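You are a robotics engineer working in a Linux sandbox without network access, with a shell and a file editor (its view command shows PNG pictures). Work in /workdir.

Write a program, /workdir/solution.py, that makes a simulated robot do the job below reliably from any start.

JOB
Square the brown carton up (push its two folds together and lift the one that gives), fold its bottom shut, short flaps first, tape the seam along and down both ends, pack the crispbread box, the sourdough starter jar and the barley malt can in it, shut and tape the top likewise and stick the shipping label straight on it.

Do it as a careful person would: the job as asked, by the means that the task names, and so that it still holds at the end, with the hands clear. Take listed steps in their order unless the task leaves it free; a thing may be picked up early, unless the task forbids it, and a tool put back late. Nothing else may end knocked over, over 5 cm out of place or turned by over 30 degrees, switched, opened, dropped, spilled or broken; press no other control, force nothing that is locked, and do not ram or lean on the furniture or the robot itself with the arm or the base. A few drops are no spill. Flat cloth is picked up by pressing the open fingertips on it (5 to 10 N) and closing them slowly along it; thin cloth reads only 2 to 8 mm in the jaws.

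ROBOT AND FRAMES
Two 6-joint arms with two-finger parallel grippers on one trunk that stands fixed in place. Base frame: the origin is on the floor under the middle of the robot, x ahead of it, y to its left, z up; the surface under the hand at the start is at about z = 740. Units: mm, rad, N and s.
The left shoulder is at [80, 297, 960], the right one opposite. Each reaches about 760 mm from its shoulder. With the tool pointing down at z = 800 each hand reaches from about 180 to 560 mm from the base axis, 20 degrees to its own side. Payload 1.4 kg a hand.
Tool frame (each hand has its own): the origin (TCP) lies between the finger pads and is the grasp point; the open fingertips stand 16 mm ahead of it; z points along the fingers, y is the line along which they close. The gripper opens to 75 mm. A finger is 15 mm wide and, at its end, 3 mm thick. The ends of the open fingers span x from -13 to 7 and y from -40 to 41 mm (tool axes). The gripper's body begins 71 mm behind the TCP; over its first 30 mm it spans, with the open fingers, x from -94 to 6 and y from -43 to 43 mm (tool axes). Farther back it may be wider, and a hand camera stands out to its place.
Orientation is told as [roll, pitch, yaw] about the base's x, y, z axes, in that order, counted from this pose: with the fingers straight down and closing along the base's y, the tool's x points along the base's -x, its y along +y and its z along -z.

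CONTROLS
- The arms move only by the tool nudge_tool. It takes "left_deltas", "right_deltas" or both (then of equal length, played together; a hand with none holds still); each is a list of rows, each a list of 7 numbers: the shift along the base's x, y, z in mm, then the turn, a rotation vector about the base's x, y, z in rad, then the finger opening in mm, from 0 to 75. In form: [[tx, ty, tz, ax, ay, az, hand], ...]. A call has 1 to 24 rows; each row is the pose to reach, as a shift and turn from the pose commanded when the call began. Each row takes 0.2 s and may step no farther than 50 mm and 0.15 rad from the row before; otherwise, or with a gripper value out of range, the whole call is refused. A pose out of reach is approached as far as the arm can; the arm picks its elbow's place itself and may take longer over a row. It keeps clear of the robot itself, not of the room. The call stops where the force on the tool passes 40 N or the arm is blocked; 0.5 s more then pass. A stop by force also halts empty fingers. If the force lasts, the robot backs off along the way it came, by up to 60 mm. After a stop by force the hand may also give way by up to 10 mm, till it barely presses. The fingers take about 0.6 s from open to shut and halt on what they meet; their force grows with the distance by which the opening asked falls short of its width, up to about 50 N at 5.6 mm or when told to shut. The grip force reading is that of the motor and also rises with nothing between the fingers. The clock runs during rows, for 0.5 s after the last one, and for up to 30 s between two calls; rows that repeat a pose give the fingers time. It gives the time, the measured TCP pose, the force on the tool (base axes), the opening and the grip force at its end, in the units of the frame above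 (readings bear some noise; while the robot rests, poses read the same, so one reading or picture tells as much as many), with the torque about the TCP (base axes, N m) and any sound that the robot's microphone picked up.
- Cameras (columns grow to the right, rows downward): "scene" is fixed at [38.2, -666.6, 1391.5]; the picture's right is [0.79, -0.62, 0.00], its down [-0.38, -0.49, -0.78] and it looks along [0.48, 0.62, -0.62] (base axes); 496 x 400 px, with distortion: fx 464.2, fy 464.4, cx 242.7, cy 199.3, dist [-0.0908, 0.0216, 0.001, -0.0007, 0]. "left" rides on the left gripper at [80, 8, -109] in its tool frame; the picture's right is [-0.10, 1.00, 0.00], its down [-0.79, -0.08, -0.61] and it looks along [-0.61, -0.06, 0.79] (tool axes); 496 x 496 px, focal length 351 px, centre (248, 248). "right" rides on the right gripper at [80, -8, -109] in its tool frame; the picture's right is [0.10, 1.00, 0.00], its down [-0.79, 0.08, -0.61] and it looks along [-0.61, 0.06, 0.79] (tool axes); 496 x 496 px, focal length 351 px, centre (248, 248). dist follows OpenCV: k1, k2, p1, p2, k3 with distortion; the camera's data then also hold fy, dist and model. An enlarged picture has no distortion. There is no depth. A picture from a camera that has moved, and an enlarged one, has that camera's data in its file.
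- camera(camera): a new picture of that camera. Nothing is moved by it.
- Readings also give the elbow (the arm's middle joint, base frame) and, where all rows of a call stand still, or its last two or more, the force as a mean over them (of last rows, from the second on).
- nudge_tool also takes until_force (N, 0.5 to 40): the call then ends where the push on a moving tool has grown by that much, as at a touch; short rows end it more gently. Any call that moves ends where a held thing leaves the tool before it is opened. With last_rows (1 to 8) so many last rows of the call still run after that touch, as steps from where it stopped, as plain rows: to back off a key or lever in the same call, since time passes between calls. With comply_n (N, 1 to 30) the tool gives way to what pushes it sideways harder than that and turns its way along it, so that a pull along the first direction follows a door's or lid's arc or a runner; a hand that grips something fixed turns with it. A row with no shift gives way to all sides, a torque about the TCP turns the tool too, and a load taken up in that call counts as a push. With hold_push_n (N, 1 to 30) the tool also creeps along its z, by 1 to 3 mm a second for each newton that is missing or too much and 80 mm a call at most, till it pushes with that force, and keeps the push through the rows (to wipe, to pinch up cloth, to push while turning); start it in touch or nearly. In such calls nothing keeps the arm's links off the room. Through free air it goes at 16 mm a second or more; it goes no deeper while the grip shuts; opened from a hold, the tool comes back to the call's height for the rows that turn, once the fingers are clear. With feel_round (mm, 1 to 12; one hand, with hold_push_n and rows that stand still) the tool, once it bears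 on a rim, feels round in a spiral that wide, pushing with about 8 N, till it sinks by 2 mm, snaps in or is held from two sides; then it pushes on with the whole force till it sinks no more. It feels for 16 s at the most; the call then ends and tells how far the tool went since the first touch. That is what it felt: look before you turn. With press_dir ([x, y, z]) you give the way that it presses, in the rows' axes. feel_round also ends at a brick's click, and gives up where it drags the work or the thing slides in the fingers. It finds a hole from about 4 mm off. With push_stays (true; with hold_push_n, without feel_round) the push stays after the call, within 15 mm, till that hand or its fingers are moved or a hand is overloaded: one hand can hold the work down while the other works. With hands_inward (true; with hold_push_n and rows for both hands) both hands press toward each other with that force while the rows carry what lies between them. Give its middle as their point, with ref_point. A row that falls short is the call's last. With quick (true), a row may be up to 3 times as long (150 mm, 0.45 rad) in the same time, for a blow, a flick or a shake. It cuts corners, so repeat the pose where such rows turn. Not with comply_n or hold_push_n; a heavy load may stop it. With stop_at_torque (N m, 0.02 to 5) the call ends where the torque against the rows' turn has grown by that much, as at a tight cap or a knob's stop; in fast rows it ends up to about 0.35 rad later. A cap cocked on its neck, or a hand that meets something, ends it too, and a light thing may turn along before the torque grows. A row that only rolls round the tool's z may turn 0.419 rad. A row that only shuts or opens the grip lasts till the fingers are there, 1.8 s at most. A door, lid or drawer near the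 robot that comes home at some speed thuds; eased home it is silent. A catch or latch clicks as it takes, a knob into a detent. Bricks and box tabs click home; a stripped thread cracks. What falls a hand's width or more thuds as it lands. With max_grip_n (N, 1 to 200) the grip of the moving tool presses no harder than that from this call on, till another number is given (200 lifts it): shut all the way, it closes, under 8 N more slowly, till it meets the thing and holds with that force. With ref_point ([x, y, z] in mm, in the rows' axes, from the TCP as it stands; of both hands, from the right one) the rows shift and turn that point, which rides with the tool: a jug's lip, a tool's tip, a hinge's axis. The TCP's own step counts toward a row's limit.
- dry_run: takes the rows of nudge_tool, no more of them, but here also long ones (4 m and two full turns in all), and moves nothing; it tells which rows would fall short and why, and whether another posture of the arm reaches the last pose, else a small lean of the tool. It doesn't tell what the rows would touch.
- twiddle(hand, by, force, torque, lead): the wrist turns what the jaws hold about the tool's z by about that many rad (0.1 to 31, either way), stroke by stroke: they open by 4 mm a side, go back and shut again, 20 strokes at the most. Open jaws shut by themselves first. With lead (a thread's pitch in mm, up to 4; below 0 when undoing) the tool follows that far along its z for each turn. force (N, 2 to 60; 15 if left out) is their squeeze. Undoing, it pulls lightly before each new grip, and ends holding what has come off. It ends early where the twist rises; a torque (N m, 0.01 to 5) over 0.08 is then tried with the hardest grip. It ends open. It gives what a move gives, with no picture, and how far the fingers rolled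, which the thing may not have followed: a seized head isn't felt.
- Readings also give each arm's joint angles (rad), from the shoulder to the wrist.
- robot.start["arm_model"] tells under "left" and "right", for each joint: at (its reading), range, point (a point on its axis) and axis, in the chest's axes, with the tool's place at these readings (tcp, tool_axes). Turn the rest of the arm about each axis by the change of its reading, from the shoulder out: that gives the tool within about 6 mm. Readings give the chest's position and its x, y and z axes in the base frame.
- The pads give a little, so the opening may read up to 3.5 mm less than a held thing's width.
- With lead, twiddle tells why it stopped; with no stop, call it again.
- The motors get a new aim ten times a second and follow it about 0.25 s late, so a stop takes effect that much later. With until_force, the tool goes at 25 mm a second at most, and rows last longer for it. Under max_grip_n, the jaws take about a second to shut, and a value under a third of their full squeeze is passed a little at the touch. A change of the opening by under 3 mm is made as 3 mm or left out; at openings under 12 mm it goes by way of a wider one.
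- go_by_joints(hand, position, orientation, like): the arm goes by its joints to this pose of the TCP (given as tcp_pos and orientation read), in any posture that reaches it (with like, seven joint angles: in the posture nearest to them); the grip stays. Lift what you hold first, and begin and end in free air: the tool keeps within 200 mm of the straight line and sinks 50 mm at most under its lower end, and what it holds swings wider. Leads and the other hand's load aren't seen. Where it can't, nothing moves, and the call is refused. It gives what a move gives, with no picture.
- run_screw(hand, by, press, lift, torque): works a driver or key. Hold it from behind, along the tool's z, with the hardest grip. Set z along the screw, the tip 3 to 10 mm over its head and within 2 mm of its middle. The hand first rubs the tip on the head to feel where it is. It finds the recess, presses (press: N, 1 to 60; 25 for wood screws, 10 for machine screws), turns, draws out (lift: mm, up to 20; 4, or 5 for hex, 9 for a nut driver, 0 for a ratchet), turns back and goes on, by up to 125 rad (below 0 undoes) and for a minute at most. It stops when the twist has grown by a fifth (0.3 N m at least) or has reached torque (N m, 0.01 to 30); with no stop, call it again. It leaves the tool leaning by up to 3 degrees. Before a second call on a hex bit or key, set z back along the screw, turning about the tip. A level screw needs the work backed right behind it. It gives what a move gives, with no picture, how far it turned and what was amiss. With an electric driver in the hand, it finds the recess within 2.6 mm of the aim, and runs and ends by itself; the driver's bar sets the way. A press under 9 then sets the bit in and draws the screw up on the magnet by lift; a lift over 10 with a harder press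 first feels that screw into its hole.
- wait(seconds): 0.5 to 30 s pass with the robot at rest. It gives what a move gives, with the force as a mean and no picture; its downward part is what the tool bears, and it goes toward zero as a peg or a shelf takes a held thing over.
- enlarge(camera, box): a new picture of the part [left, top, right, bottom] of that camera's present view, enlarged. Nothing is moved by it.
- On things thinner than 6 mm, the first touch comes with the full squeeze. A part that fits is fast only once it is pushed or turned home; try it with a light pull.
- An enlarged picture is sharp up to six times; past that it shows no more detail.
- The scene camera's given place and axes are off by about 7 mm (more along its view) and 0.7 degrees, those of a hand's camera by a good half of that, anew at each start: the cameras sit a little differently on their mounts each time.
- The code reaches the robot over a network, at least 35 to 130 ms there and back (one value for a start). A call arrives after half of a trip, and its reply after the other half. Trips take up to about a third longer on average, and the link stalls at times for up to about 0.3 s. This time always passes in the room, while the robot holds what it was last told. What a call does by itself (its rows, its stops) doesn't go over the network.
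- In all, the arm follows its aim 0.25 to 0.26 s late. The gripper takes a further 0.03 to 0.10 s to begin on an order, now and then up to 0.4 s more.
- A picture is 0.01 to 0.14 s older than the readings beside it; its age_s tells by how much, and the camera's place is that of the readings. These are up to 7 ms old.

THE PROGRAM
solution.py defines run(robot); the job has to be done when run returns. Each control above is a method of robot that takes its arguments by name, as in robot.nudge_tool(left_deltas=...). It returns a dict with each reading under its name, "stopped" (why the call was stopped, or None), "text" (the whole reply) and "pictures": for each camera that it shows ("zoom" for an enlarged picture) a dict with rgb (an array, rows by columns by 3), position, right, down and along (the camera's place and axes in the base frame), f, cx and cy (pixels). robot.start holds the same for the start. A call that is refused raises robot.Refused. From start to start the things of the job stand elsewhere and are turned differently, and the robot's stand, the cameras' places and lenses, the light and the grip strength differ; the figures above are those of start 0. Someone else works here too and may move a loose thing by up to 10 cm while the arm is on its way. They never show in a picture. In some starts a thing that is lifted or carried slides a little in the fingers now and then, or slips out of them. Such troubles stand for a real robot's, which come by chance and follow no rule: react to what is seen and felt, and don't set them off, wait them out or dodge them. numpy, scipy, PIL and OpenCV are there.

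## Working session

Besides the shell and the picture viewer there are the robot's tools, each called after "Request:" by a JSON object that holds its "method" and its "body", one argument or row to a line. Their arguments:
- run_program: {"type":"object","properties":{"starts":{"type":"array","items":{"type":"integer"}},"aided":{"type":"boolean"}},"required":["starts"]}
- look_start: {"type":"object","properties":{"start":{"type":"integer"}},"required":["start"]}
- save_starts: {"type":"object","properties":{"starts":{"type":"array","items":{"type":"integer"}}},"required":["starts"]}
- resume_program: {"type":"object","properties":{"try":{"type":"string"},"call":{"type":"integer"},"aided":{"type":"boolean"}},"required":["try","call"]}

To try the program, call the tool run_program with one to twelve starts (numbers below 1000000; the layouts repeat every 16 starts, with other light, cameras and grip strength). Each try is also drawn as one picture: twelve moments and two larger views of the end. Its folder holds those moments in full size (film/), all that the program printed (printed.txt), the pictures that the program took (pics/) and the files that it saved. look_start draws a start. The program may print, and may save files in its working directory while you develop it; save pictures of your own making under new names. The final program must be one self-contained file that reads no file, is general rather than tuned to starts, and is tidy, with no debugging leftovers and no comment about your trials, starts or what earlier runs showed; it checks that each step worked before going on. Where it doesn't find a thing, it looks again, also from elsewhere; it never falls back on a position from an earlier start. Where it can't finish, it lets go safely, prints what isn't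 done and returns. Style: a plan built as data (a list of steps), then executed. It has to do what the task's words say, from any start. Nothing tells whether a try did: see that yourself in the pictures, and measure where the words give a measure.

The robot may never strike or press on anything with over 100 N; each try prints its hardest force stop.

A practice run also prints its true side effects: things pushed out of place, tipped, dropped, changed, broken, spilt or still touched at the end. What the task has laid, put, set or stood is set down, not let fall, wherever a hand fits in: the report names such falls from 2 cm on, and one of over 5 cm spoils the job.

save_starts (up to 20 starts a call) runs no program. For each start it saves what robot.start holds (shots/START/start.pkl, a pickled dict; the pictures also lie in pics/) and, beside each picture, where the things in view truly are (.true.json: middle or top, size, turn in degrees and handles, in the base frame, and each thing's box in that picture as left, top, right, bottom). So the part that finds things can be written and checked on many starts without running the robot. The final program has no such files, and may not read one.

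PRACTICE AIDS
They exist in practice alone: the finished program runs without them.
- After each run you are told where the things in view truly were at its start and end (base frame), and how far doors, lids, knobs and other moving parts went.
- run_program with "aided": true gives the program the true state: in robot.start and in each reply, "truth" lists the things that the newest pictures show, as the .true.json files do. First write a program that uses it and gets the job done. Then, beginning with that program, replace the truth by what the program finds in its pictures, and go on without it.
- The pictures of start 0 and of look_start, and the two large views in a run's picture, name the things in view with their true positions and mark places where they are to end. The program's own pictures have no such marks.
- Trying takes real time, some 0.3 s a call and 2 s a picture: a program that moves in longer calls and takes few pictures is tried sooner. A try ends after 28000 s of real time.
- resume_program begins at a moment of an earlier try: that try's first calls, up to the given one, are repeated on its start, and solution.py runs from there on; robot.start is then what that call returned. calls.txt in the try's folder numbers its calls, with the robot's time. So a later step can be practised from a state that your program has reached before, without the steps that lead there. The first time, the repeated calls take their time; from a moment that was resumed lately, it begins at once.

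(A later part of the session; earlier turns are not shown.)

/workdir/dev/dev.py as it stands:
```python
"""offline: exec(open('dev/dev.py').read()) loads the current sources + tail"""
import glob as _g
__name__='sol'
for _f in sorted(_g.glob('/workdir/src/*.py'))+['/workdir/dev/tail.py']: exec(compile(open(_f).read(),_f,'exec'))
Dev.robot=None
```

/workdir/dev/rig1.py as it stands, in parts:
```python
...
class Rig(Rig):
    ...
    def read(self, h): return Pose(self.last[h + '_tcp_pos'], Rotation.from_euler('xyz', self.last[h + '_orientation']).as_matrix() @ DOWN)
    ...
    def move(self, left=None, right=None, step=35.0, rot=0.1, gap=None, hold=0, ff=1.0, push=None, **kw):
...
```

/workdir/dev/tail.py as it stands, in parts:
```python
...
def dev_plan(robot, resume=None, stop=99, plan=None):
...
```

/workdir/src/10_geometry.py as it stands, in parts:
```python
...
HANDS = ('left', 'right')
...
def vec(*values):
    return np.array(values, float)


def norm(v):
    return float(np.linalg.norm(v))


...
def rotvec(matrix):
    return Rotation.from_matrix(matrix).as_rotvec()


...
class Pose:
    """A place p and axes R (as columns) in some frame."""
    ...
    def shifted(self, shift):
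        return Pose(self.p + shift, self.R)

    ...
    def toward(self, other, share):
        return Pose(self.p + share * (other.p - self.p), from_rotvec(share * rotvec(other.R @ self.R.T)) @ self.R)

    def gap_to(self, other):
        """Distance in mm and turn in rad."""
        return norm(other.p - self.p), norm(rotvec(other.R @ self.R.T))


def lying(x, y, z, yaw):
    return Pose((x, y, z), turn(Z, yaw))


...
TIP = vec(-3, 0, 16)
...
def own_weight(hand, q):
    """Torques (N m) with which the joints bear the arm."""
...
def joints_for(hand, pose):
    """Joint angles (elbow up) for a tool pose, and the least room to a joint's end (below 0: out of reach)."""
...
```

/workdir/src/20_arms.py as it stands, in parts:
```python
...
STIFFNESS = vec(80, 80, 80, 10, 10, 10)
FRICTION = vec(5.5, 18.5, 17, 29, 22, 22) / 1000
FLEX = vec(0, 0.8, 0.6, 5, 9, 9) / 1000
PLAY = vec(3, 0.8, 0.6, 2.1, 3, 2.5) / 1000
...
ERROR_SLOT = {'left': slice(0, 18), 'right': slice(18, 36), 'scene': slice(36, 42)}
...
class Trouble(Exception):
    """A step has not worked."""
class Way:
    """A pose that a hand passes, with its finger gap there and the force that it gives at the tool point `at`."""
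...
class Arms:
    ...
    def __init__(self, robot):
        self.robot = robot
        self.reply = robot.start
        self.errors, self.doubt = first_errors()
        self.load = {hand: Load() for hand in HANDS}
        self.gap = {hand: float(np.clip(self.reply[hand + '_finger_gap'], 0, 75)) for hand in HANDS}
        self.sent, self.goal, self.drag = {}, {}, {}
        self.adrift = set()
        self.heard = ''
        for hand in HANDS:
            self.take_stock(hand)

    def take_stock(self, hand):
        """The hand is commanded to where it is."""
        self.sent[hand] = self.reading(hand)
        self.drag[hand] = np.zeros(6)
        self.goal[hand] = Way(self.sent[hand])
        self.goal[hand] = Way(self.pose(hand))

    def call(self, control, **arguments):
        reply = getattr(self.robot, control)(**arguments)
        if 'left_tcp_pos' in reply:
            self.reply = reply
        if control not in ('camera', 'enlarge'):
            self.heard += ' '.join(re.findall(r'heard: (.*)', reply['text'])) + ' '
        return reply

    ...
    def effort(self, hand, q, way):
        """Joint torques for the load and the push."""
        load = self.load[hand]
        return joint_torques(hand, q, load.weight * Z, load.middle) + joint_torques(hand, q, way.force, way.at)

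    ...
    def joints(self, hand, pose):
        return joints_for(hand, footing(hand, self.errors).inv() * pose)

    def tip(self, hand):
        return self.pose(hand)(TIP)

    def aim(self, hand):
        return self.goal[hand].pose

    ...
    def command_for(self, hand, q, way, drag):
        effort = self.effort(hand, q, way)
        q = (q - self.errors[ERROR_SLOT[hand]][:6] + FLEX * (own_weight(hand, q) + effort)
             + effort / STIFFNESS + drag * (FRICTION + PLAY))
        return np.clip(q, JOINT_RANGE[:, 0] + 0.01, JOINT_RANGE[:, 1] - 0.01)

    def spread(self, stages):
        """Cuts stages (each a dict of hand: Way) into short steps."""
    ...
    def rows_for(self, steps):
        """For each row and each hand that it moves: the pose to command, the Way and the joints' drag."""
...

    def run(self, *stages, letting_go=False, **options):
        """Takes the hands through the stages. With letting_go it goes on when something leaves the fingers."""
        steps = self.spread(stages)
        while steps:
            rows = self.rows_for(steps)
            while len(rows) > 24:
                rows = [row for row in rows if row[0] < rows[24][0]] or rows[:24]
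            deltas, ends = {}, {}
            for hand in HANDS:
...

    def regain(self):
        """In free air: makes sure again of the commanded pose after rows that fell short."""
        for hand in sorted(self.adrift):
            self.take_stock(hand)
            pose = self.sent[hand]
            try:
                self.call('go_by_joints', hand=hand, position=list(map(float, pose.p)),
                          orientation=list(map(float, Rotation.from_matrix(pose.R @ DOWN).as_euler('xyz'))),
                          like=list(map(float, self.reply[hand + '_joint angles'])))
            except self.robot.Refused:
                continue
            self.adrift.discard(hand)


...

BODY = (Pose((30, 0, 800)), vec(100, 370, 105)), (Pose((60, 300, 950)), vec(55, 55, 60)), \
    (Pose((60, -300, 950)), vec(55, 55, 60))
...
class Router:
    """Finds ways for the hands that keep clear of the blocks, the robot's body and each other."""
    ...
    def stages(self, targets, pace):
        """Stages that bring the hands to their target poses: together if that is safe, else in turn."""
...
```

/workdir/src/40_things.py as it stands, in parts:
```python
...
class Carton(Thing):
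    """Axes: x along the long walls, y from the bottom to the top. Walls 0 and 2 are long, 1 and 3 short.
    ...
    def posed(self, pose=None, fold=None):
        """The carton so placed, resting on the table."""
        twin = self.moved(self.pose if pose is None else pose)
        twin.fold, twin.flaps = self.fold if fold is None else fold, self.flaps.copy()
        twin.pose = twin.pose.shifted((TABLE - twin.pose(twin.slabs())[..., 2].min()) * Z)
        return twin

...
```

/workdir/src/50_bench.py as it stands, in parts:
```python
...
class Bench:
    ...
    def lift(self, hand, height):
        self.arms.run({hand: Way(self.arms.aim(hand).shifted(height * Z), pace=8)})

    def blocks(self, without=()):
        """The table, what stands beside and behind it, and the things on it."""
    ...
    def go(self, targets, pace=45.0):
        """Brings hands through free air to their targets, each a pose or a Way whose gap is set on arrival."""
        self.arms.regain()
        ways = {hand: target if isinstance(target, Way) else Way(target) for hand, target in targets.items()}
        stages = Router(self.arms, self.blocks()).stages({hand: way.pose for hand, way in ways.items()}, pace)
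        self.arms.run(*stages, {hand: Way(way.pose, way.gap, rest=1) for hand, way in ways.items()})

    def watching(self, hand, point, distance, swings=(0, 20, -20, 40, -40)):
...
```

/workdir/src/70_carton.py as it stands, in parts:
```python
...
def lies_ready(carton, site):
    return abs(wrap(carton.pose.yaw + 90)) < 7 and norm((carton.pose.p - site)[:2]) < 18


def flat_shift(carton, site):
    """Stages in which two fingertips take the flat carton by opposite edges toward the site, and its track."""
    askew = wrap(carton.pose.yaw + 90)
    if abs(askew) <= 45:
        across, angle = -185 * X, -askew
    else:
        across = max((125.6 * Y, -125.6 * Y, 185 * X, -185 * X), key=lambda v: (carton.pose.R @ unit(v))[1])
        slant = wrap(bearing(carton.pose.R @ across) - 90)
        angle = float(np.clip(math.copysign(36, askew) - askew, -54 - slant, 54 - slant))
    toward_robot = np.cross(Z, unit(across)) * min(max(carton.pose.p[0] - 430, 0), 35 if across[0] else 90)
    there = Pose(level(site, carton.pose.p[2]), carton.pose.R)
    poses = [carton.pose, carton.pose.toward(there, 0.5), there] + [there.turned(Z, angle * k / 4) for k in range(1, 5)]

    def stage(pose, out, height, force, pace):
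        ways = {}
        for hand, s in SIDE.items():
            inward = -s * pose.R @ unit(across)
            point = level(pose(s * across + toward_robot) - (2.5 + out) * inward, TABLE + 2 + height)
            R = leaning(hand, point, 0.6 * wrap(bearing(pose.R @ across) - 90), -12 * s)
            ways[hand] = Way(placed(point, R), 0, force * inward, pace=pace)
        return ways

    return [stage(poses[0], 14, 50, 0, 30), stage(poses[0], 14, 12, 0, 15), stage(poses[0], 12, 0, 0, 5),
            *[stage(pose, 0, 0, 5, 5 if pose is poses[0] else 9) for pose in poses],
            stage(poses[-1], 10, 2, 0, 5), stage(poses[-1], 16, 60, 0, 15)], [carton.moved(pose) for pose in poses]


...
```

```bash
cd /workdir && python3 - <<'E'
import re
p='src/20_arms.py'; s=open(p).read()
s=s.replace("""FRICTION = vec(5.5, 18.5, 17, 29, 22, 22) / 1000
""","""FRICTION = vec(6.5, 11, 17.5, 21.5, 19.5, 15.5) / 1000
LOAD_FRICTION = vec(0, 1.7, 0, 0, 0, 0) / 1000
SAG = vec(0, 0.55, 0.45, 0, 0, 0) / 1000
""")
s=s.replace("""        self.sent, self.goal, self.drag = {}, {}, {}
""","""        self.sent, self.goal, self.drag, self.trim = {}, {}, {}, {}
""")
s=s.replace("""        self.drag[hand] = np.zeros(6)
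        self.goal""","""        self.drag[hand], self.trim[hand] = np.zeros(6), np.zeros(6)
        self.goal""")
s=s.replace("""        effort = self.effort(hand, q, way)
        q = (q - self.errors[ERROR_SLOT[hand]][:6] + FLEX * (own_weight(hand, q) + effort)
             + effort / STIFFNESS + drag * (FRICTION + PLAY))
""","""        effort, weight = self.effort(hand, q, way), own_weight(hand, q)
        q = (q - self.errors[ERROR_SLOT[hand]][:6] + self.trim[hand] + FLEX * (weight + effort) + SAG * weight
             + effort / STIFFNESS + drag * (FRICTION + LOAD_FRICTION * np.abs(weight + effort) + PLAY))
""")
old=s[s.index("    def run(self, *stages"):s.index("    def regain(self):")]
new='''    def deltas(self, hand, rows):
        """The hand's rows for the robot, and its state after each of them."""
        sent, way = self.sent[hand], self.goal[hand]
        states = [(sent, Way(way.pose, self.gap[hand], way.force, way.at), self.drag[hand])]
        for _, row in rows:
            states.append(row.get(hand, states[-1]))
        return [[*map(float, pose.p - sent.p), *map(float, rotvec(pose.R @ sent.R.T)), float(way.gap)]
                for pose, way, _ in states[1:]], states

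    def run(self, *stages, letting_go=False, **options):
        """Takes the hands through the stages. With letting_go it goes on when something leaves the fingers."""
        steps, shortfalls = self.spread(stages), 0
        while steps:
            rows = self.rows_for(steps)
            while len(rows) > 24:
                rows = [row for row in rows if row[0] < rows[24][0]] or rows[:24]
            moves = {hand: self.deltas(hand, rows) for hand in HANDS if any(hand in row for _, row in rows)}
            reply = self.call('nudge_tool', **{hand + '_deltas': move[0] for hand, move in moves.items()}, **options)
            short = {hand: (int(row), float(by)) for hand, row, by in
                     re.findall(r'(\\w+) hand out of reach.*?row (\\d+).*?short by ([\\d.]+)', reply['text'])}
            last = [int(row) for row in re.findall(r'row (\\d+)', reply['stopped'] or '')]
            last = min(last + [row for row, _ in short.values()] + [len(rows)])
            for hand, (_, states) in moves.items():
                self.sent[hand], self.goal[hand], self.drag[hand] = states[last]
                self.gap[hand] = self.goal[hand].gap
                if reply['stopped']:
                    self.take_stock(hand)
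                elif hand in short:
                    step = states[last - 1][0].gap_to(self.sent[hand])[0]
                    self.sent[hand] = self.sent[hand].toward(states[last - 1][0], short[hand][1] / max(step, short[hand][1], 1))
                    self.adrift.add(hand)
            if reply['stopped'] and not (letting_go and 'left the tool' in reply['stopped']):
                self.adrift.update(moves)
                raise Trouble(reply['stopped'].split(';')[0])
            shortfalls += bool(short)
            if shortfalls > 6:
                raise Trouble('the arms cannot go that way')
            steps = steps[rows[last - 1][0] + 1:]

    def grip(self, hand, gap, **options):
        way = self.goal[hand]
        self.run({hand: Way(way.pose, gap, way.force, way.at, rest=2)}, letting_go=True, **options)

    def settle(self, *hands):
        """In free air: takes out the error that the joints' friction has left."""
        for _ in range(2):
            hands = [hand for hand in hands if norm(self.tip(hand) - self.aim(hand)(TIP)) > 2]
            for hand in hands:
                miss = self.joints(hand, self.aim(hand))[0] - self.joints(hand, self.pose(hand))[0]
                miss = np.where(np.abs(miss) > 0.0025, miss, 0).clip(-0.02, 0.02)
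                self.trim[hand] = self.trim[hand] + np.where(miss * self.drag[hand] < 0, miss / 2, miss)
                self.drag[hand] = np.where(miss, np.sign(miss), self.drag[hand])
            if hands:
                self.run({hand: Way(self.aim(hand), rest=1) for hand in hands})

'''
s=s.replace(old,new)
s=s.replace("BODY = (Pose((30, 0, 800)), vec(100, 370, 105))","BODY = (Pose((45, 0, 800)), vec(115, 370, 105))")
open(p,'w').write(s)

p='src/50_bench.py'; s=open(p).read()
s=s.replace("""Way(self.arms.aim(hand).shifted(height * Z), pace=8)})""","""Way(self.arms.aim(hand).shifted(height * Z), pace=8, rest=1)})""")
s=s.replace("""        stages = Router(self.arms, self.blocks()).stages({hand: way.pose for hand, way in ways.items()}, pace)
""","""        stages = Router(self.arms, self.blocks()).stages({hand: way.pose for hand, way in ways.items()}, pace)
        self.arms.trim.update({hand: np.zeros(6) for hand in ways})
""")
open(p,'w').write(s)
E
cat > tmp/t1.py <<'E'
exec(open('dev/dev.py').read())
L={0:(515,76,-87),1:(429,75,-115),2:(470,-18,-100),3:(464,-20,-77),4:(445,0,-90),5:(419,16,-85),6:(488,-128,-72),7:(469,-65,-75),8:(457,34,-50),9:(495,0,-90),10:(571,171,6),11:(536,94,-26),12:(451,-31,-157),13:(407,51,-76),14:(528,-110,-20),15:(489,104,-83)}
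for k,(x,y,a) in L.items():
  for site in (vec(450,-30,740),):
    c=Carton().posed(lying(x,y,746,a)); out=[]
    while not lies_ready(c,site):
        st,cs=flat_shift(c,site); c=cs[-1]
        tips=np.array([[w.pose(TIP) for w in s.values()] for s in st])
        out.append('minx %.0f maxx %.0f room %.2f yaw %.0f'%(tips[...,0].min(),tips[...,0].max(),min(joints_for(h,w.pose)[1] for s in st for h,w in s.items()),c.pose.yaw))
    print(k,out)
E
python3 tmp/t1.py
```

```text
0 ['minx 405 maxx 491 room 0.75 yaw -90']
1 ['minx 344 maxx 529 room 0.57 yaw -90']
2 ['minx 383 maxx 471 room 0.80 yaw -90']
3 ['minx 375 maxx 476 room 0.77 yaw -90']
4 ['minx 430 maxx 435 room 0.88 yaw -90']
5 ['minx 401 maxx 466 room 0.85 yaw -90']
6 ['minx 359 maxx 517 room 0.53 yaw -90']
7 ['minx 368 maxx 487 room 0.70 yaw -90']
8 ['minx 307 maxx 566 room 0.32 yaw -90']
9 ['minx 415 maxx 460 room 0.86 yaw -90']
10 ['minx 281 maxx 514 room 0.33 yaw -54', 'minx 315 maxx 552 room 0.33 yaw -90']
11 ['minx 281 maxx 517 room 0.39 yaw -54', 'minx 315 maxx 552 room 0.33 yaw -90']
12 ['minx 321 maxx 554 room 0.31 yaw -126', 'minx 315 maxx 552 room 0.29 yaw -90']
13 ['minx 358 maxx 495 room 0.81 yaw -90']
14 ['minx 281 maxx 514 room 0.39 yaw -54', 'minx 315 maxx 552 room 0.33 yaw -90']
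15 ['minx 392 maxx 479 room 0.76 yaw -90']
```

```bash
cd /workdir && sed -i 's/min(max(carton.pose.p\[0\] - 430, 0), 35 if across\[0\] else 90)/np.clip(carton.pose.p[0] - 440, 0, 38)/' src/70_carton.py && python3 tmp/t1.py | sed -n '9p;11,15p' && cat > dev/exp.py <<'E'
def run(robot):
    dev_plan(robot)
E
dev/build
```

```text
8 ['minx 314 maxx 573 room 0.34 yaw -90']
10 ['minx 311 maxx 548 room 0.25 yaw -54', 'minx 323 maxx 560 room 0.32 yaw -90']
11 ['minx 311 maxx 564 room 0.25 yaw -54', 'minx 323 maxx 560 room 0.32 yaw -90']
12 ['minx 327 maxx 560 room 0.27 yaw -126', 'minx 323 maxx 560 room 0.32 yaw -90']
13 ['minx 358 maxx 495 room 0.81 yaw -90']
14 ['minx 311 maxx 544 room 0.25 yaw -54', 'minx 323 maxx 560 room 0.32 yaw -90']
1632 lines
```

Request:
{"method": "run_program", "body": {
  "starts": [4,10],
  "aided": true
}}

```text
start 4: the program ran to its end; ended at 88 s after 60 calls; force stops 0; side effects: pk carton is still touched; pk carton right is still touched; pk carton left is still touched; picture: runs/041_start4/film.png
truly, at the start (base frame, mm): crispbread box middle [374.0, 374.0, 773.0], turned -178.0 degrees; brown carton inside top [400.0, 75.0, 818.0], turned -90.0 degrees; sourdough starter jar middle [333.0, -216.0, 776.0], turned -179.0 degrees; barley malt can middle [304.0, -420.0, 775.0], turned 76.0 degrees; shipping label middle [520.0, 345.0, 815.0], turned -90.0 degrees; brown carton back bottom flap middle [356.0, -75.0, 751.0], turned to 0.0 degrees (shut 90.0, open 0.0); brown carton front bottom flap middle [356.0, 75.0, 742.0], turned to 0.0 degrees (shut 90.0, open 0.0); brown carton back wall middle [445.0, -75.0, 751.0], turned to 178.0 degrees (shut 90.0, open 0.0); brown carton left bottom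 flap middle [360.0, 110.0, 748.0], turned to 0.0 degrees (shut 90.0, open 0.0); brown carton left wall middle [445.0, 110.0, 748.0], turned to 2.0 degrees (shut 90.0, open 0.0); brown carton back top flap middle [534.0, -75.0, 751.0], turned to 0.0 degrees (shut 90.0, open 0.0); brown carton left top flap middle [530.0, 110.0, 748.0], turned to 0.0 degrees (shut 90.0, open 0.0); brown carton front top flap middle [534.0, 75.0, 742.0], turned to 0.0 degrees (shut 90.0, open 0.0); label feeder middle [546.0, 345.0, 777.0], turned -90.0 degrees; bakery door lever middle [139.0, 586.0, 1021.0], turned to -0.0 degrees (shut 0.0, open 40.0)
truly, at the end (base frame, mm): brown carton middle [448.0, 80.0, 742.0], turned -90.0 degrees; crispbread box middle [374.0, 374.0, 773.0], turned -178.0 degrees; brown carton inside top [403.0, 80.0, 818.0], turned -90.0 degrees; sourdough starter jar middle [304.0, -312.0, 776.0], turned -179.0 degrees; barley malt can middle [304.0, -420.0, 775.0], turned 76.0 degrees; shipping label middle [520.0, 345.0, 815.0], turned -90.0 degrees; brown carton right wall middle [447.0, -106.0, 746.0], turned to 3.6 degrees (shut 90.0, open 0.0); brown carton left wall middle [448.0, 115.0, 750.0], turned to 3.6 degrees (shut 90.0, open 0.0); brown carton right bottom flap middle [363.0, -105.0, 746.0], turned to -0.0 degrees (shut 90.0, open 0.0); brown carton back wall middle [447.0, -70.0, 755.0], turned to 176.4 degrees (shut 90.0, open 0.0); brown carton left bottom flap middle [363.0, 115.0, 750.0], turned to 0.0 degrees (shut 90.0, open 0.0); brown carton right top flap middle [532.0, -106.0, 746.0], turned to -0.0 degrees (shut 90.0, open 0.0); brown carton left top flap middle [533.0, 115.0, 750.0], turned to 0.0 degrees (shut 90.0, open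 0.0); brown carton back bottom flap middle [359.0, -70.0, 755.0], turned to 0.0 degrees (shut 90.0, open 0.0); brown carton front bottom flap middle [359.0, 80.0, 742.0], turned to 0.0 degrees (shut 90.0, open 0.0); brown carton back top flap middle [536.0, -70.0, 755.0], turned to 0.0 degrees (shut 90.0, open 0.0)
truly, parts that move: brown carton back bottom flap turns from 90 (shut) to 0 (open) degrees: 0 at the start, 0 to 0 on the way, 0 at the end; brown carton front bottom flap turns from 90 (shut) to 0 (open) degrees: 0 at the start, 0 to 0 on the way, 0 at the end; brown carton back wall turns from 90 (shut) to 0 (open) degrees: 178 at the start, 176.4 to 178 on the way, 176.4 at the end; brown carton left bottom flap turns from 90 (shut) to 0 (open) degrees: 0 at the start, 0 to 0 on the way, 0 at the end; brown carton left wall turns from 90 (shut) to 0 (open) degrees: 2 at the start, 2 to 3.6 on the way, 3.6 at the end; brown carton back top flap turns from 90 (shut) to 0 (open) degrees: 0 at the start, 0 to 0 on the way, 0 at the end; brown carton left top flap turns from 90 (shut) to 0 (open) degrees: 0 at the start, 0 to 0 on the way, 0 at the end; brown carton front top flap turns from 90 (shut) to 0 (open) degrees: 0 at the start, 0 to 0 on the way, 0 at the end

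start 10: the program ran to its end; ended at 177 s after 105 calls; force stops 0; side effects: none; picture: runs/041_start10/film.png
truly, at the start (base frame, mm): brown carton middle [497.0, 164.0, 742.0], turned 6.0 degrees; crispbread box middle [433.0, 345.0, 773.0], turned 110.0 degrees; brown carton inside top [501.0, 119.0, 818.0], turned 6.0 degrees; sourdough starter jar middle [494.0, -192.0, 776.0], turned 125.0 degrees; barley malt can middle [506.0, -285.0, 775.0], turned -123.0 degrees; shipping label middle [620.0, 385.0, 815.0], turned -89.0 degrees; brown carton left wall middle [462.0, 160.0, 748.0], turned to 2.0 degrees (shut 90.0, open 0.0); brown carton left top flap middle [454.0, 245.0, 748.0], turned to 0.0 degrees (shut 90.0, open 0.0); brown carton left bottom flap middle [470.0, 76.0, 748.0], turned to 0.0 degrees (shut 90.0, open 0.0); brown carton front top flap middle [488.0, 252.0, 742.0], turned to 0.0 degrees (shut 90.0, open 0.0); brown carton front bottom flap middle [506.0, 75.0, 742.0], turned to 0.0 degrees (shut 90.0, open 0.0); brown carton back wall middle [646.0, 178.0, 751.0], turned to 178.0 degrees (shut 90.0, open 0.0); brown carton back top flap middle [637.0, 267.0, 751.0], turned to 0.0 degrees (shut 90.0, open 0.0); brown carton back bottom flap middle [655.0, 90.0, 751.0], turned to 0.0 degrees (shut 90.0, open 0.0)
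truly, at the end (base frame, mm): brown carton middle [399.0, 79.0, 742.0], turned -68.0 degrees; crispbread box middle [425.0, 419.0, 773.0], turned -163.0 degrees; brown carton inside top [358.0, 63.0, 818.0], turned -68.0 degrees; sourdough starter jar middle [505.0, -323.0, 776.0], turned 126.0 degrees; barley malt can middle [395.0, -353.0, 775.0], turned -122.0 degrees; shipping label middle [620.0, 385.0, 815.0], turned -89.0 degrees; brown carton back bottom flap middle [373.0, -93.0, 751.0], turned to 0.0 degrees (shut 90.0, open 0.0); brown carton right bottom flap middle [389.0, -124.0, 744.0], turned to -0.0 degrees (shut 90.0, open 0.0); brown carton left wall middle [386.0, 112.0, 748.0], turned to 2.0 degrees (shut 90.0, open 0.0); brown carton back wall middle [455.0, -60.0, 751.0], turned to 178.0 degrees (shut 90.0, open 0.0); brown carton left bottom flap middle [307.0, 80.0, 748.0], turned to -0.0 degrees (shut 90.0, open 0.0); brown carton front bottom flap middle [317.0, 46.0, 742.0], turned to 0.4 degrees (shut 90.0, open 0.0); brown carton right wall middle [468.0, -92.0, 744.0], turned to 2.0 degrees (shut 90.0, open 0.0); brown carton left top flap middle [465.0, 144.0, 748.0], turned to 0.3 degrees (shut 90.0, open 0.0); brown carton front top flap middle [482.0, 113.0, 742.0], turned to 0.0 degrees (shut 90.0, open 0.0); brown carton back top flap middle [538.0, -26.0, 751.0], turned to 0.2 degrees (shut 90.0, open 0.0)
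truly, parts that move: brown carton left wall turns from 90 (shut) to 0 (open) degrees: 2 at the start, 2 to 2 on the way, 2 at the end; brown carton left top flap turns from 90 (shut) to 0 (open) degrees: 0 at the start, 0 to 0.4 on the way, 0.3 at the end; brown carton left bottom flap turns from 90 (shut) to 0 (open) degrees: 0 at the start, 0 to 0 on the way, -0 at the end; brown carton front top flap turns from 90 (shut) to 0 (open) degrees: 0 at the start, 0 to 0 on the way, 0 at the end; brown carton front bottom flap turns from 90 (shut) to 0 (open) degrees: 0 at the start, 0 to 0.4 on the way, 0.4 at the end; brown carton back wall turns from 90 (shut) to 0 (open) degrees: 178 at the start, 178 to 178 on the way, 178 at the end; brown carton back top flap turns from 90 (shut) to 0 (open) degrees: 0 at the start, 0 to 0.2 on the way, 0.2 at the end; brown carton back bottom flap turns from 90 (shut) to 0 (open) degrees: 0 at the start, 0 to 0 on the way, 0 at the end
```

```bash
cd /workdir && W=200 dev/l 041_start4 | tail -42;  W=200 dev/l 041_start10 | sed -n '/step 2/,$p'
```

```text
[32] see sourdough starter jar [332.1 -217.1 776.0] yaw 0.0 | err [-0.9 -1.1 0.0] yaw -179.0 tilt 0 m=0.80 moved 2
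[33]  r tip=[334.1 -215.0 775.3] e=[-1.3 -0.8 -1.0] eR=[0.1 0.2 0.1] F=[0.1 -0.3 1.9] gap=75.0
[34]  r tip=[335.0 -214.3 775.0] e=[-0.4 -0.1 -1.4] eR=[0.2 0.1 -0.2] F=[0.4 -1.5 4.8] gap=53.4
[35]  r tip=[335.7 -213.9 799.9] e=[0.3 0.3 1.6] eR=[0.3 -0.1 -0.2] F=[-0.2 -0.7 -5.3] gap=53.4
[37]  r tip=[305.5 -309.7 785.3] e=[-4.2 0.4 0.4] eR=[-0.1 0.6 0.3] F=[1.1 0.0 0.3] gap=53.4
[38]  r tip=[313.5 -310.7 783.6] e=[3.4 -0.6 -1.3] eR=[-0.0 -0.4 0.1] F=[-4.7 1.5 -0.8] gap=53.4
[39]  r tip=[309.7 -310.7 783.1] e=[-0.1 -0.6 -1.9] eR=[0.1 0.3 -0.3] F=[3.8 0.9 -3.0] gap=53.4
[40]  r tip=[306.8 -311.0 775.3] e=[-3.0 -0.8 0.3] eR=[-0.0 0.5 -0.4] F=[-1.1 0.4 8.0] gap=53.4
[41]  r tip=[307.2 -310.6 771.6] e=[-2.6 -0.5 -3.4] eR=[0.1 0.4 -0.4] F=[-0.6 1.2 1.9] gap=75.0
[42]  r tip=[309.2 -314.8 830.9] e=[2.6 -1.5 1.1] eR=[0.1 -0.8 -0.2] F=[-0.6 1.2 -2.3] gap=75.0
[44] see sourdough starter jar [303.5 -313.4 776.0] yaw -0.0 | err [-0.5 -1.4 0.0] yaw -179.0 tilt 0 m=0.92 moved 4
== step 2 after call 44 clock 67.6 real 104 lay the carton ready
  [45] >> left hand out of reach, approached as far as the arm can: row 12 (row 12: the arm would meet the other arm; short by 17.0 mm and 0.035 rad)
  [45] >> right hand out of reach, approached as far as the arm can: row 12 (row 12: the arm would meet the other arm; short by 9.0 mm and 0.017 rad)
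  [46] >> left hand out of reach, approached as far as the arm can: row 1 (row 1: the arm would meet the other arm; short by 16.0 mm and 0.017 rad)
  [46] >> right hand out of reach, approached as far as the arm can: row 1 (row 1: the arm would meet the other arm; short by 9.0 mm and 0.017 rad)
  [47] >> left hand out of reach, approached as far as the arm can: row 1 (row 1: the arm would meet the other arm; short by 17.0 mm and 0.017 rad)
  [47] >> right hand out of reach, approached as far as the arm can: row 1 (row 1: the arm would meet the other arm; short by 9.0 mm and 0.017 rad)
[50] see carton [443.9 -1.9 746.1] yaw -90.2 fold 2 flaps [[0, 0, 0, 0], [0, 0, 0, 0]] | err [-1.1 -1.8 -0.5] 0.2deg fold 2  m=0.89 moved 1
== step 3 after call 50 clock 72.8 real 112 square the carton up
[56] see carton [443.9 -1.6 746.1] yaw -90.3 fold 2 flaps [[0, 0, 0, 0], [0, 0, 0, 0]] | err [-1.1 -1.6 -0.5] 0.3deg fold 2  m=0.89 moved 0
[57]  l tip=[442.2 190.0 744.3] e=[-2.5 1.5 2.4] eR=[0.2 0.6 0.3] F=[-0.3 2.3 6.8] gap=0.0
[57]  r tip=[440.5 -183.0 757.5] e=[-1.1 0.2 0.5] eR=[0.3 0.3 -0.2] F=[1.2 -0.6 2.1] gap=39.9
[58]  l tip=[442.5 190.7 743.8] e=[-2.3 2.2 1.9] eR=[0.4 0.6 0.4] F=[-8.4 4.9 8.2] gap=0.0
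[59]  l tip=[442.5 190.6 743.6] e=[-2.3 2.1 1.8] eR=[0.2 0.6 0.4] F=[-10.9 5.8 10.9] gap=0.0
  [60] >> stopped in row 16 (left hand): the arm was blocked (hand on something outside); the commanded pose is now the measured one
[60]  l tip=[444.9 186.3 745.3] e=[0.0 0.0 0.0] eR=[0.0 0.0 0.0] F=[0.3 3.8 2.0] gap=0.0
[60]  r tip=[439.8 -162.2 761.3] e=[0.0 0.0 0.0] eR=[0.0 0.0 0.0] F=[0.7 -2.3 -0.1] gap=40.2
Traceback (most recent call last):
  File "solution.py", line 1625, in dev_plan
    try: plan[k][1](bench, **plan[k][2])
         ~~~~~~~~~~^^^^^^^^^^^^^^^^^^^^^
  File "solution.py", line 1433, in square_up
    arms.run(*stages[3:5], {hand: Way(way.pose, way.gap, way.force, way.at, rest=4) for hand, way in stages[4].items()})
    ~~~~~~~~^^^^^^^^^^^^^^^^^^^^^^^^^^^^^^^^^^^^^^^^^^^^^^^^^^^^^^^^^^^^^^^^^^^^^^^^^^^^^^^^^^^^^^^^^^^^^^^^^^^^^^^^^^^^
  File "solution.py", line 1609, in run_stages
    try: _run(self, *stages, **k)
         ~~~~^^^^^^^^^^^^^^^^^^^^
  File "solution.py", line 443, in run
    raise Trouble(reply['stopped'].split(';')[0])
<run_path>.Trouble: stopped in row 16 (left hand): the arm was blocked (hand on something outside)

== step 2 after call 74 clock 117.4 real 183 lay the carton ready
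[78] see carton [571.9 171.8 746.1] yaw 5.4 fold 2 flaps [[0, 0, 0, 0], [0, 0, 0, 0]] | err [0.5 1.3 -0.5] 0.3deg fold 2  m=0.97 moved 1
[82] see carton [572.2 171.6 746.1] yaw 5.4 fold 2 flaps [[0, 0, 0, 0], [0, 0, 0, 0]] | err [0.7 1.1 -0.5] 0.3deg fold 2  m=0.99 moved 0
[83]  l tip=[522.5 306.6 746.4] e=[1.2 -0.7 4.3] eR=[-0.4 -0.4 -0.4] F=[0.1 0.4 5.5] gap=0.0
[83]  r tip=[546.7 27.5 743.3] e=[-0.8 -1.0 1.3] eR=[-0.4 0.2 -0.3] F=[-8.2 -5.6 3.6] gap=0.0
[84]  l tip=[522.5 306.3 746.1] e=[1.2 -1.2 4.1] eR=[-0.3 -0.4 0.1] F=[-5.7 0.3 6.5] gap=0.0
[85]  l tip=[522.2 306.5 745.6] e=[0.9 -1.1 3.6] eR=[0.0 -0.2 0.2] F=[-5.9 -1.1 8.4] gap=0.0
[88]  l tip=[544.8 88.1 795.7] e=[0.6 2.4 -6.2] eR=[0.8 0.1 0.4] F=[10.1 -3.7 -0.3] gap=0.0
[88]  r tip=[316.6 -84.3 803.0] e=[5.2 -0.3 0.9] eR=[-0.1 -1.2 -0.6] F=[-1.5 0.6 -3.5] gap=0.0
  [89] >> left hand out of reach, approached as far as the arm can: row 12 (row 12: the arm would meet the other arm; short by 17.0 mm and 0.017 rad)
  [89] >> right hand out of reach, approached as far as the arm can: row 12 (row 12: the arm would meet the other arm; short by 5.0 mm and 0.035 rad)
  [90] >> left hand out of reach, approached as far as the arm can: row 1 (row 1: the arm would meet the other arm; short by 17.0 mm and 0.017 rad)
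  [90] >> right hand out of reach, approached as far as the arm can: row 1 (row 1: the arm would meet the other arm; short by 4.0 mm and 0.035 rad)
  [91] >> left hand out of reach, approached as far as the arm can: row 1 (row 1: the arm would meet the other arm; short by 17.0 mm and 0.017 rad)
  [91] >> right hand out of reach, approached as far as the arm can: row 1 (row 1: the arm would meet the other arm; short by 4.0 mm and 0.035 rad)
[94] see carton [466.4 -31.9 746.1] yaw -45.0 fold 2 flaps [[0, 0, 0, 0], [0, 0, 0, 0]] | err [0.4 1.1 -0.5] 0.0deg fold 2  m=0.89 moved 17
[100] see carton [466.5 -32.1 746.1] yaw -45.2 fold 2 flaps [[0, 0, 0, 0], [0, 0, 0, 0]] | err [0.5 0.9 -0.5] 0.2deg fold 2  m=0.83 moved 0
[101]  l tip=[306.0 90.8 742.4] e=[-1.0 0.1 0.5] eR=[-0.3 0.2 0.3] F=[1.2 0.8 3.4] gap=0.0
[101]  r tip=[588.3 -193.5 743.7] e=[0.0 -1.2 1.7] eR=[0.3 0.1 -0.1] F=[-1.9 -1.2 1.2] gap=0.0
[102]  r tip=[589.1 -191.8 743.2] e=[0.7 0.5 1.1] eR=[0.3 -0.1 -0.2] F=[2.4 -1.1 5.6] gap=0.0
[104]  l tip=[423.4 166.8 803.9] e=[-0.1 -6.1 1.7] eR=[-2.2 -0.0 -0.4] F=[-0.7 -1.1 -2.4] gap=0.0
[104]  r tip=[426.5 -226.6 802.6] e=[2.8 6.3 0.4] eR=[1.9 -0.7 0.7] F=[-0.3 1.4 -3.7] gap=0.0
  [105] >> stopped in row 9 (left hand): the arm was blocked (arm near the other arm); the commanded pose is now the measured one
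   ~~~~~~~~~~^^^^^^^^^^^^^^^^^^^^^
  File "solution.py", line 1383, in lay_ready
    if lies_ready(bench.inspect(), bench.flat_site):
                  ~~~~~~~~~~~~~^^
  File "solution.py", line 1166, in inspect
    self.go({hand: self.watching(hand, carton.pose.p, 330) for hand in free})
    ~~~~~~~^^^^^^^^^^^^^^^^^^^^^^^^^^^^^^^^^^^^^^^^^^^^^^^^^^^^^^^^^^^^^^^^^^
  File "solution.py", line 1104, in go
    self.arms.run(*stages, {hand: Way(way.pose, way.gap, rest=1) for hand, way in ways.items()})
    ~~~~~~~~~~~~~^^^^^^^^^^^^^^^^^^^^^^^^^^^^^^^^^^^^^^^^^^^^^^^^^^^^^^^^^^^^^^^^^^^^^^^^^^^^^^^
  File "solution.py", line 1609, in run_stages
    try: _run(self, *stages, **k)
         ~~~~^^^^^^^^^^^^^^^^^^^^
  File "solution.py", line 443, in run
    raise Trouble(reply['stopped'].split(';')[0])
<run_path>.Trouble: stopped in row 9 (left hand): the arm was blocked (arm near the other arm)
```

```bash
cd /workdir && ls runs/ | tr '\n' ' '; ls runs/022* runs/025*; 
```

```text
002_start13 003_start4 004_start13 004_start6 005_start4 006_start4 006_start9 007_start8 008_start4 009_start4 010_start4 011_start4 012_start4 013_start4 014_start4 015_start4 016_start4 017_start4 018_start4 019_start4 020_start4 021_start4 022_start4 023_start4 024_start4 025_start4 026_start4 027_start4 028_start4 029_start4 030_start4 031_start4 032_start4 033_start4 034_start4 035_start4 036_start4 037_start10 037_start12 037_start4 037_start6 038_start10 038_start4 039_start10 040_start10 040_start21 041_start10 041_start4 runs/022_start4:
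calls.txt
film
film.png
log.txt
pics
printed.txt
solution.py
state.pkl

runs/025_start4:
calls.txt
film
film.png
log.txt
pics
printed.txt
solution.py
state.pkl
```

```bash
cd /workdir && cat runs/022_start4/solution.py | tail -60; cut -c1-200 runs/022_start4/log.txt | head -70; grep -n "def path" -A45 dev/rig1.py | head -90
```

```text
import sys; sys.path.insert(0,'/workdir/dev')
from rig1 import *
def run(robot):
    quiet(); g=Rig(robot,4); t0=time.time()
    RL=down(0,20,-25); RR=down(0,8,30); G=40; be=math.radians(60)
    LO=vec(-3,-G/2,16); UP=vec(-3,G/2,16)
    def lo(p): return Pose(vec(*p)-RR@LO,RR)
    def hook(th,yB=-29):
        t=math.radians(th); b=(G*math.cos(be)-3.5*(1+math.cos(t)))/math.sin(t)
        a=min(G/math.sin(be)-3,G*math.sin(be)+b*math.cos(t)-3.5*math.sin(t))
        return Pose(vec(450,yB-146.5*math.cos(t)+a,743.5+146.5*math.sin(t)+3.5)-RR@UP,RR)
    g.move(left=jpath('left',g.cmd['left'],tip((430,205,900),RL)),right=jpath('right',g.cmd['right'],lo((450,-200,900))),gap={'left':0,'right':G})
    g.move(left=tip((440,190,770),RL),right=lo((450,-200,770)),step=25)
    g.move(left=tip((440,190,742),RL),right=lo((450,-200,747)),step=8); g.show()
    g.move(right=lo((450,-173,749)),step=4); g.show()
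    g.move(push={'left':vec(0,-30,0),'right':vec(0,30,0.6)},hold=8); g.show(); g.box()
    g.move(right=lo((450,-173,770)),step=2); g.show(); g.box()
    if g.truth['left wall']['now']<5: return
    for th,f,d in ((20,14,0),(30,8,1),(45,5,2),(60,4,3),(75,3,4),(88,3,5),(105,2,5),(115,2,4)):
        if th==105: g.move(left=tip((440,215,770),RL),push={'left':vec(0,0,0)},step=10); g.move(left=tip((420,260,900),RL)); g.box()
        g.move(right=hook(th),push={'left':vec(0,-f*(th<100),0),'right':vec(0,f,-d)},step=5); g.show(th); g.box()
        if th in (45,115): g.zoom('scene',(445,0,800),600)
    g.move(right=[hook(100),hook(90),hook(85).shifted(vec(0,-10,25))],push={'left':vec(0,0,0),'right':vec(0,0,0)},step=6); g.show(); g.box()
    g.zoom('scene',(445,0,800),600)
    print(time.time()-t0)
[3]  l tip=[438.0 191.5 742.2] e=[-2.0 1.4 0.2] eR=[-0.0 0.6 1.0] F=[0.9 1.1 2.4] gap=0.0
[3]  r tip=[448.9 -183.7 759.0] e=[0.2 -1.1 2.1] eR=[0.1 -0.7 0.4] F=[-0.7 0.3 3.0] gap=39.9
[4]  l tip=[438.8 191.3 742.5] e=[-1.3 1.2 0.5] eR=[-0.1 0.4 0.9] F=[0.3 1.2 2.2] gap=0.0
[4]  r tip=[448.4 -158.8 758.3] e=[-0.3 -3.0 -0.6] eR=[-0.3 -0.1 -0.6] F=[0.3 -1.5 -1.6] gap=39.9
[5]  l tip=[439.5 179.0 745.2] e=[-0.5 -10.6 2.9] eR=[-1.7 -0.1 0.1] F=[1.3 27.4 3.1] gap=0.0
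[5]  r tip=[448.4 -148.9 761.2] e=[-0.3 6.5 2.1] eR=[1.1 -0.4 0.3] F=[-0.8 -28.4 -0.7] gap=42.3
[5]  CNone yNone tNone? | bbf=0 btf=0 bw=178 fbf=0 ftf=0 lbf=0 ltf=0 lw=2
[6]  l tip=[439.6 178.8 745.1] e=[-0.4 -10.8 2.9] eR=[-1.7 -0.2 0.1] F=[1.0 26.9 3.4] gap=0.0
[6]  r tip=[449.3 -147.5 781.9] e=[0.8 7.9 1.8] eR=[1.0 -0.1 0.5] F=[-0.8 -27.2 -0.1] gap=42.0
[6]  CNone yNone tNone? | bbf=0 btf=0 bw=170 fbf=0 ftf=0 lbf=0 ltf=0 lw=10
[7] 20 l tip=[438.6 184.5 743.4] e=[-1.4 -5.4 1.3] eR=[-0.9 0.2 0.3] F=[-0.1 13.5 4.2] gap=0.0
[7] 20 r tip=[451.5 -149.9 782.8] e=[0.1 -8.8 -4.2] eR=[-1.3 0.2 -0.6] F=[-1.0 -15.1 -2.8] gap=41.1
[7]  CNone yNone tNone? | bbf=0 btf=0 bw=169 fbf=0 ftf=0 lbf=0 ltf=0 lw=11
[8] 30 l tip=[438.7 186.5 742.8] e=[-1.3 -3.4 0.7] eR=[-0.6 0.3 0.5] F=[0.6 8.1 4.6] gap=0.0
[8] 30 r tip=[450.8 -147.5 796.0] e=[-0.6 -16.6 -13.8] eR=[-3.6 0.8 -1.1] F=[-0.1 -12.1 -2.4] gap=40.8
[8]  CNone yNone tNone? | bbf=0 btf=0 bw=163 fbf=0 ftf=0 lbf=0 ltf=0 lw=17
[9] 45 l tip=[438.8 187.9 742.6] e=[-1.2 -2.1 0.6] eR=[-0.4 0.3 0.7] F=[0.1 5.2 4.3] gap=0.0
[9] 45 r tip=[450.0 -135.4 825.1] e=[-1.3 -27.2 -14.7] eR=[-5.6 1.2 -2.0] F=[0.4 -10.8 0.4] gap=40.8
[9]  CNone yNone tNone? | bbf=0 btf=0 bw=151 fbf=0 ftf=0 lbf=0 ltf=0 lw=29
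[11] 60 l tip=[438.9 188.4 742.5] e=[-1.1 -1.6 0.5] eR=[-0.4 0.4 1.0] F=[-0.1 5.3 6.4] gap=0.0
[11] 60 r tip=[449.7 -113.3 854.6] e=[-1.7 -32.1 -8.4] eR=[-6.7 0.9 -2.4] F=[-1.1 -11.6 4.1] gap=40.8
[11]  CNone yNone tNone? | bbf=0 btf=0 bw=136 fbf=0 ftf=0 lbf=0 ltf=0 lw=44 rbf=-0 rw=44
[12] 75 l tip=[438.8 189.4 742.3] e=[-1.2 -0.7 0.3] eR=[-0.3 0.4 1.2] F=[-3.4 4.2 6.0] gap=0.0
[12] 75 r tip=[449.9 -82.6 878.7] e=[-1.5 -32.0 1.0] eR=[-6.4 1.4 -2.9] F=[-5.2 -11.3 10.8] gap=40.5
[12]  CNone yNone tNone? | bbf=0 btf=0 bw=120 fbf=0 ftf=0 lbf=0 ltf=0 lw=60 rbf=-0 rw=60
[13] 88 l tip=[438.8 189.3 742.3] e=[-1.2 -0.8 0.3] eR=[-0.3 0.4 1.2] F=[-2.9 4.5 5.6] gap=0.0
[13] 88 r tip=[449.2 -22.6 901.2] e=[-2.4 -2.7 17.8] eR=[-0.4 -0.1 -1.2] F=[-4.8 -5.8 10.8] gap=39.6
[13]  CNone yNone tNone? | bbf=0 btf=0 bw=94 fbf=0 ftf=0 lbf=0 ltf=0 lw=86 rbf=-0 rw=86
[15]  CNone yNone tNone? | bbf=0 btf=0 bw=91 fbf=0 ftf=0 lbf=0 ltf=0 lw=89 rbf=-0 rw=89
[16] 105 l tip=[417.9 259.0 899.8] e=[-2.0 -0.8 -0.2] eR=[-0.4 -0.0 -0.7] F=[0.4 -1.0 -2.8] gap=0.0
[16] 105 r tip=[457.1 34.6 896.1] e=[5.3 15.4 16.7] eR=[4.3 -2.2 0.4] F=[-5.8 -3.3 6.5] gap=39.6
[16]  CNone yNone tNone? | bbf=0 btf=0 bw=71 fbf=0 ftf=0 lbf=0 ltf=0 lw=109 rbf=-0 rw=109
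[17] 115 l tip=[418.0 259.2 900.1] e=[-1.9 -0.7 0.0] eR=[-0.4 -0.1 -0.6] F=[-0.4 -0.8 -2.0] gap=0.0
[17] 115 r tip=[456.9 56.9 887.2] e=[5.1 17.3 16.5] eR=[4.2 -2.3 0.5] F=[-4.9 -3.1 4.4] gap=39.6
[17]  CNone yNone tNone? | bbf=0 btf=0 bw=62 fbf=0 ftf=0 lbf=0 ltf=0 lw=118 rbf=-0 rw=118
[19]  l tip=[418.4 259.5 900.9] e=[-1.5 -0.4 0.8] eR=[-0.4 -0.1 -0.6] F=[-0.4 -0.6 -1.5] gap=0.0
[19]  r tip=[445.3 -32.0 903.4] e=[-5.4 4.2 -4.6] eR=[1.2 2.1 1.0] F=[0.0 0.8 -2.8] gap=39.9
[19]  CNone yNone tNone? | bbf=0 btf=0 bw=97 fbf=0 ftf=0? lbf=0 ltf=0 lw=83 rbf=-0 rtf=-0 rw=83
69.25532174110413
```

```bash
cd /workdir && sed -n '4,7p' runs/022_start4/calls.txt | cut -c1-600; sed -n '59,62p' runs/041_start4/calls.txt | cut -c1-600; grep -h -i "blocked" runs/*/log.txt runs/*/printed.txt | cut -c1-200 | sort | uniq -c; cat dev/rig1.py | sed -n 60,157p
```

```text
4 8.4 s nudge_tool
5 10.8 s nudge_tool
6 13.6 s nudge_tool
7 15.0 s nudge_tool
59 84.5 s nudge_tool
60 88.2 s nudge_tool
      1   [105] >> stopped in row 9 (left hand): the arm was blocked (arm near the other arm); the commanded pose is now the measured one
      1   [60] >> stopped in row 16 (left hand): the arm was blocked (hand on something outside); the commanded pose is now the measured one
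      1 <run_path>.Trouble: stopped in row 16 (left hand): the arm was blocked (hand on something outside)
      1 <run_path>.Trouble: stopped in row 9 (left hand): the arm was blocked (arm near the other arm)
        for h in rows:
            rows[h] += [rows[h][-1]] * hold
            aims[h] = []; slacks[h] = []; s = self.slack[h].copy(); q0 = joints_for(h, self.cmd[h])[0]; worst = 1
            for i, P in enumerate(rows[h]):
                w = load0[h] + (self.load[h] - load0[h]) * (i + 1) / len(rows[h])
                q, room = joints_for(h, P); s = np.clip(s + (q - q0) / 0.002, -1, 1); q0 = q
                qc = q - self.bias(h, q) + self.held(h, q) / KP + ff * s * DEAD + (jac(h, q).T @ w / KP if w.any() else 0)
                worst = min(worst, room + 1 if room > -0.14 else room, np.min(qc - JOINT_RANGE[:, 0]), np.min(JOINT_RANGE[:, 1] - qc))
                qc = np.clip(qc, JOINT_RANGE[:, 0] + 0.01, JOINT_RANGE[:, 1] - 0.01)
                aims[h].append(self.aim[h] if h in still else arm_frames(h, qc)[-1]); slacks[h].append(s)
            if worst < 0: print('  !! out of reach', h, round(worst, 3), 'q', q)
        seq = []; prev = dict(self.aim)
        for i in range(len(next(iter(rows.values())))):
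            k = max(1, max(math.ceil(max(np.linalg.norm(aims[h][i].p - prev[h].p) / 49, np.linalg.norm(rotvec(aims[h][i].R @ prev[h].R.T)) / 0.147)) for h in rows))
            for j in range(k): seq.append((i, {h: prev[h].toward(aims[h][i], (j + 1) / k) for h in rows}))
            prev = {h: aims[h][i] for h in rows}
        for a in range(0, len(seq), 24):
            part = seq[a:a + 24]
            args = {h + '_deltas': [[*map(float, p[h].p - self.aim[h].p), *map(float, rotvec(p[h].R @ self.aim[h].R.T)), float(self.gap[h])] for _, p in part] for h in rows}
            r = self.call('nudge_tool', **args, **kw)
            if r['stopped']:
                print('  stopped:', r['stopped'])
                for h in rows: self.aim[h] = self.read(h); self.cmd[h] = self.pose(h); self.slack[h] = np.zeros(6); self.load[h] = np.zeros(6)
                self.save(); return r
            i = part[-1][0]
            for h in rows: self.aim[h] = part[-1][1][h]; self.cmd[h] = rows[h][i]; self.slack[h] = slacks[h][i]
            self.save()
        return r
    def joints(self, h, pose):
        q = joints_for(h, pose)[0]; s = np.clip((q - joints_for(h, self.pose(h))[0]) / 0.01, -1, 1)
        qc = np.clip(q - self.bias(h, q) + self.held(h, q) / KP + s * DEAD, JOINT_RANGE[:, 0] + 0.03, JOINT_RANGE[:, 1] - 0.03); A = arm_frames(h, qc)[-1]
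        r = self.call('go_by_joints', hand=h, position=list(map(float, A.p)), orientation=list(map(float, Rotation.from_matrix(A.R @ DOWN).as_euler('xyz'))), like=list(map(float, np.insert(qc, 2, 0))))
        self.aim[h] = A; self.cmd[h] = pose; self.slack[h] = s
        if r['stopped']: print('  stopped:', r['stopped']); self.aim[h] = self.read(h); self.cmd[h] = self.pose(h)
        self.save(); return r
    def show(self, tag='', hands=HANDS):
        for h in hands:
            m = self.pose(h); f = lambda v: '[' + ' '.join('%.1f' % x for x in v) + ']'
            print(f"[{self.n}] {tag} {h[0]} tip={f(tip_of(m))} e={f(m.p - self.cmd[h].p)} eR={f(np.degrees(rotvec(m.R @ self.cmd[h].R.T)))} F={f(self.force(h))} gap={self.last[h + '_finger_gap']}")
        for k in self.last:
            if 'sound' in k or 'hear' in k: print('   ', k, self.last[k])
    def box(self, tag=''):
        t = self.truth
        s = ' '.join(f"{''.join(w[0] for w in k.split())}={t[k]['now']:.0f}{'' if k in self.seen else '?'}" for k in sorted(t) if 'now' in t[k] and ('flap' in k or 'wall' in k))
        c = t.get('brown carton', {})
        print(f"[{self.n}] {tag} C{c.get('centre')} y{c.get('yaw')} t{c.get('tilt')}{'' if 'brown carton' in self.seen else '?'} | {s}".replace('.0', ''))
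def resume(robot, run, n):
    log = pickle.load(open(glob.glob(f'/workdir/runs/{run}*/state.pkl')[0], 'rb'))
    st = [s for s in log if s['n'] <= n][-1]
    assert st['n'] == n, st['n']
    return Rig(robot, st['cal'], st)
def jac(h,q):
    T=arm_frames(h,q)[-1]; J=[]
    for e in np.eye(6):
        U=arm_frames(h,q+e*1e-5)[-1]; J.append(np.r_[(U.p-T.p)/1000,rotvec(U.R@T.R.T)]/1e-5)
    return np.array(J).T

def qerr(g,h): return (joints_for(h,g.pose(h))[0]-joints_for(h,g.cmd[h])[0])*1000

ROLLER=vec(140,-47,0)
def grasp(alpha,ug=-75,B=False,w=0):
    a=math.radians(alpha); z=vec(math.sin(a),0,-math.cos(a)); x=vec(-math.cos(a),0,-math.sin(a))*(-1 if B else 1)
    return Pose((ug,-18.3,w),tool_axes(z,x))
def gun_at(p,s,th):
    t=math.radians(th); u=math.cos(t)*s+math.sin(t)*Z; w=np.cross(Z,s); R=np.column_stack([u,np.cross(w,u),w])
    return Pose(p-R@ROLLER,R)
def heading(d): return turn(Z,math.radians(d))@X
def tr(g,*keys):
    for k in g.truth:
        if any(x in k for x in keys): print('   ',k,{a:b for a,b in g.truth[k].items() if a not in('name','box')},'' if k in g.seen else '(old)')
def look(g,h,point,size):
    C=g.pose(h)*cam_in_tool(h); d=C.inv()(point); return g.zoom(h,(248+351*d[0]/d[2],248+351*d[1]/d[2]),size*351/d[2])
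def at_point(P,local,f): return np.r_[f,np.cross(P.R@local,f)/1000]
def jpath(h,*poses):
    qs=[p if isinstance(p,np.ndarray) else joints_for(h,p)[0] for p in poses]; out=[]
    for a,b in zip(qs,qs[1:]):
        n=max(1,int(np.ceil(np.abs(b-a).max()/0.07))); out+=[arm_frames(h,a+(b-a)*(i+1)/n)[-1] for i in range(n)]
    return out
def frame(g):
    """carton frame from the truth: origin at the tube's middle, x left->right wall, y bottom->top, z front->back"""
    t=g.truth; k=[k for k in ('back wall','left wall','right wall') if k in g.seen]
    if not k: return None
    ey=-unit(t[k[0]]['axis']); ex=None
    for f,sg in (('back bottom flap',1),('front bottom flap',-1),('back top flap',-1),('front top flap',1)):
        if f in g.seen: ex=sg*unit(t[f]['axis'])
    if ex is None: return None
    ex=unit(ex-ey*(ex@ey)); R=np.column_stack([ex,ey,np.cross(ex,ey)])
    a=math.radians(t[k[0]]['now'] if k[0]!='back wall' else 180-t[k[0]]['now'])
    off={'back wall':vec(75*math.cos(a),0,75*math.sin(a)+1.75),'left wall':vec(-111.75,0,0),'right wall':vec(111.75,0,0)}[k[0]]
    return Pose(vec(*t[k[0]]['centre'])-R@off,R)
def fr(g,tag=''):
    F=frame(g); g.box(tag)
    if F: print('    mid',F.p.round(1),'ex',F.R[:,0].round(3),'ey',F.R[:,1].round(3))
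    return F
def spring(g,h,local):
    """wrench (about the tool point `local`) that the joints' springs add for the present error"""
    q=joints_for(h,g.pose(h))[0]; qd=joints_for(h,g.cmd[h])[0]; J=jac(h,q); r=g.pose(h).R@local/1000
    w=np.linalg.solve(J@J.T+1e-4*np.eye(6),J@(KP*(qd-q))); return np.r_[w[:3],w[3:]-np.cross(r,w[:3])]
```

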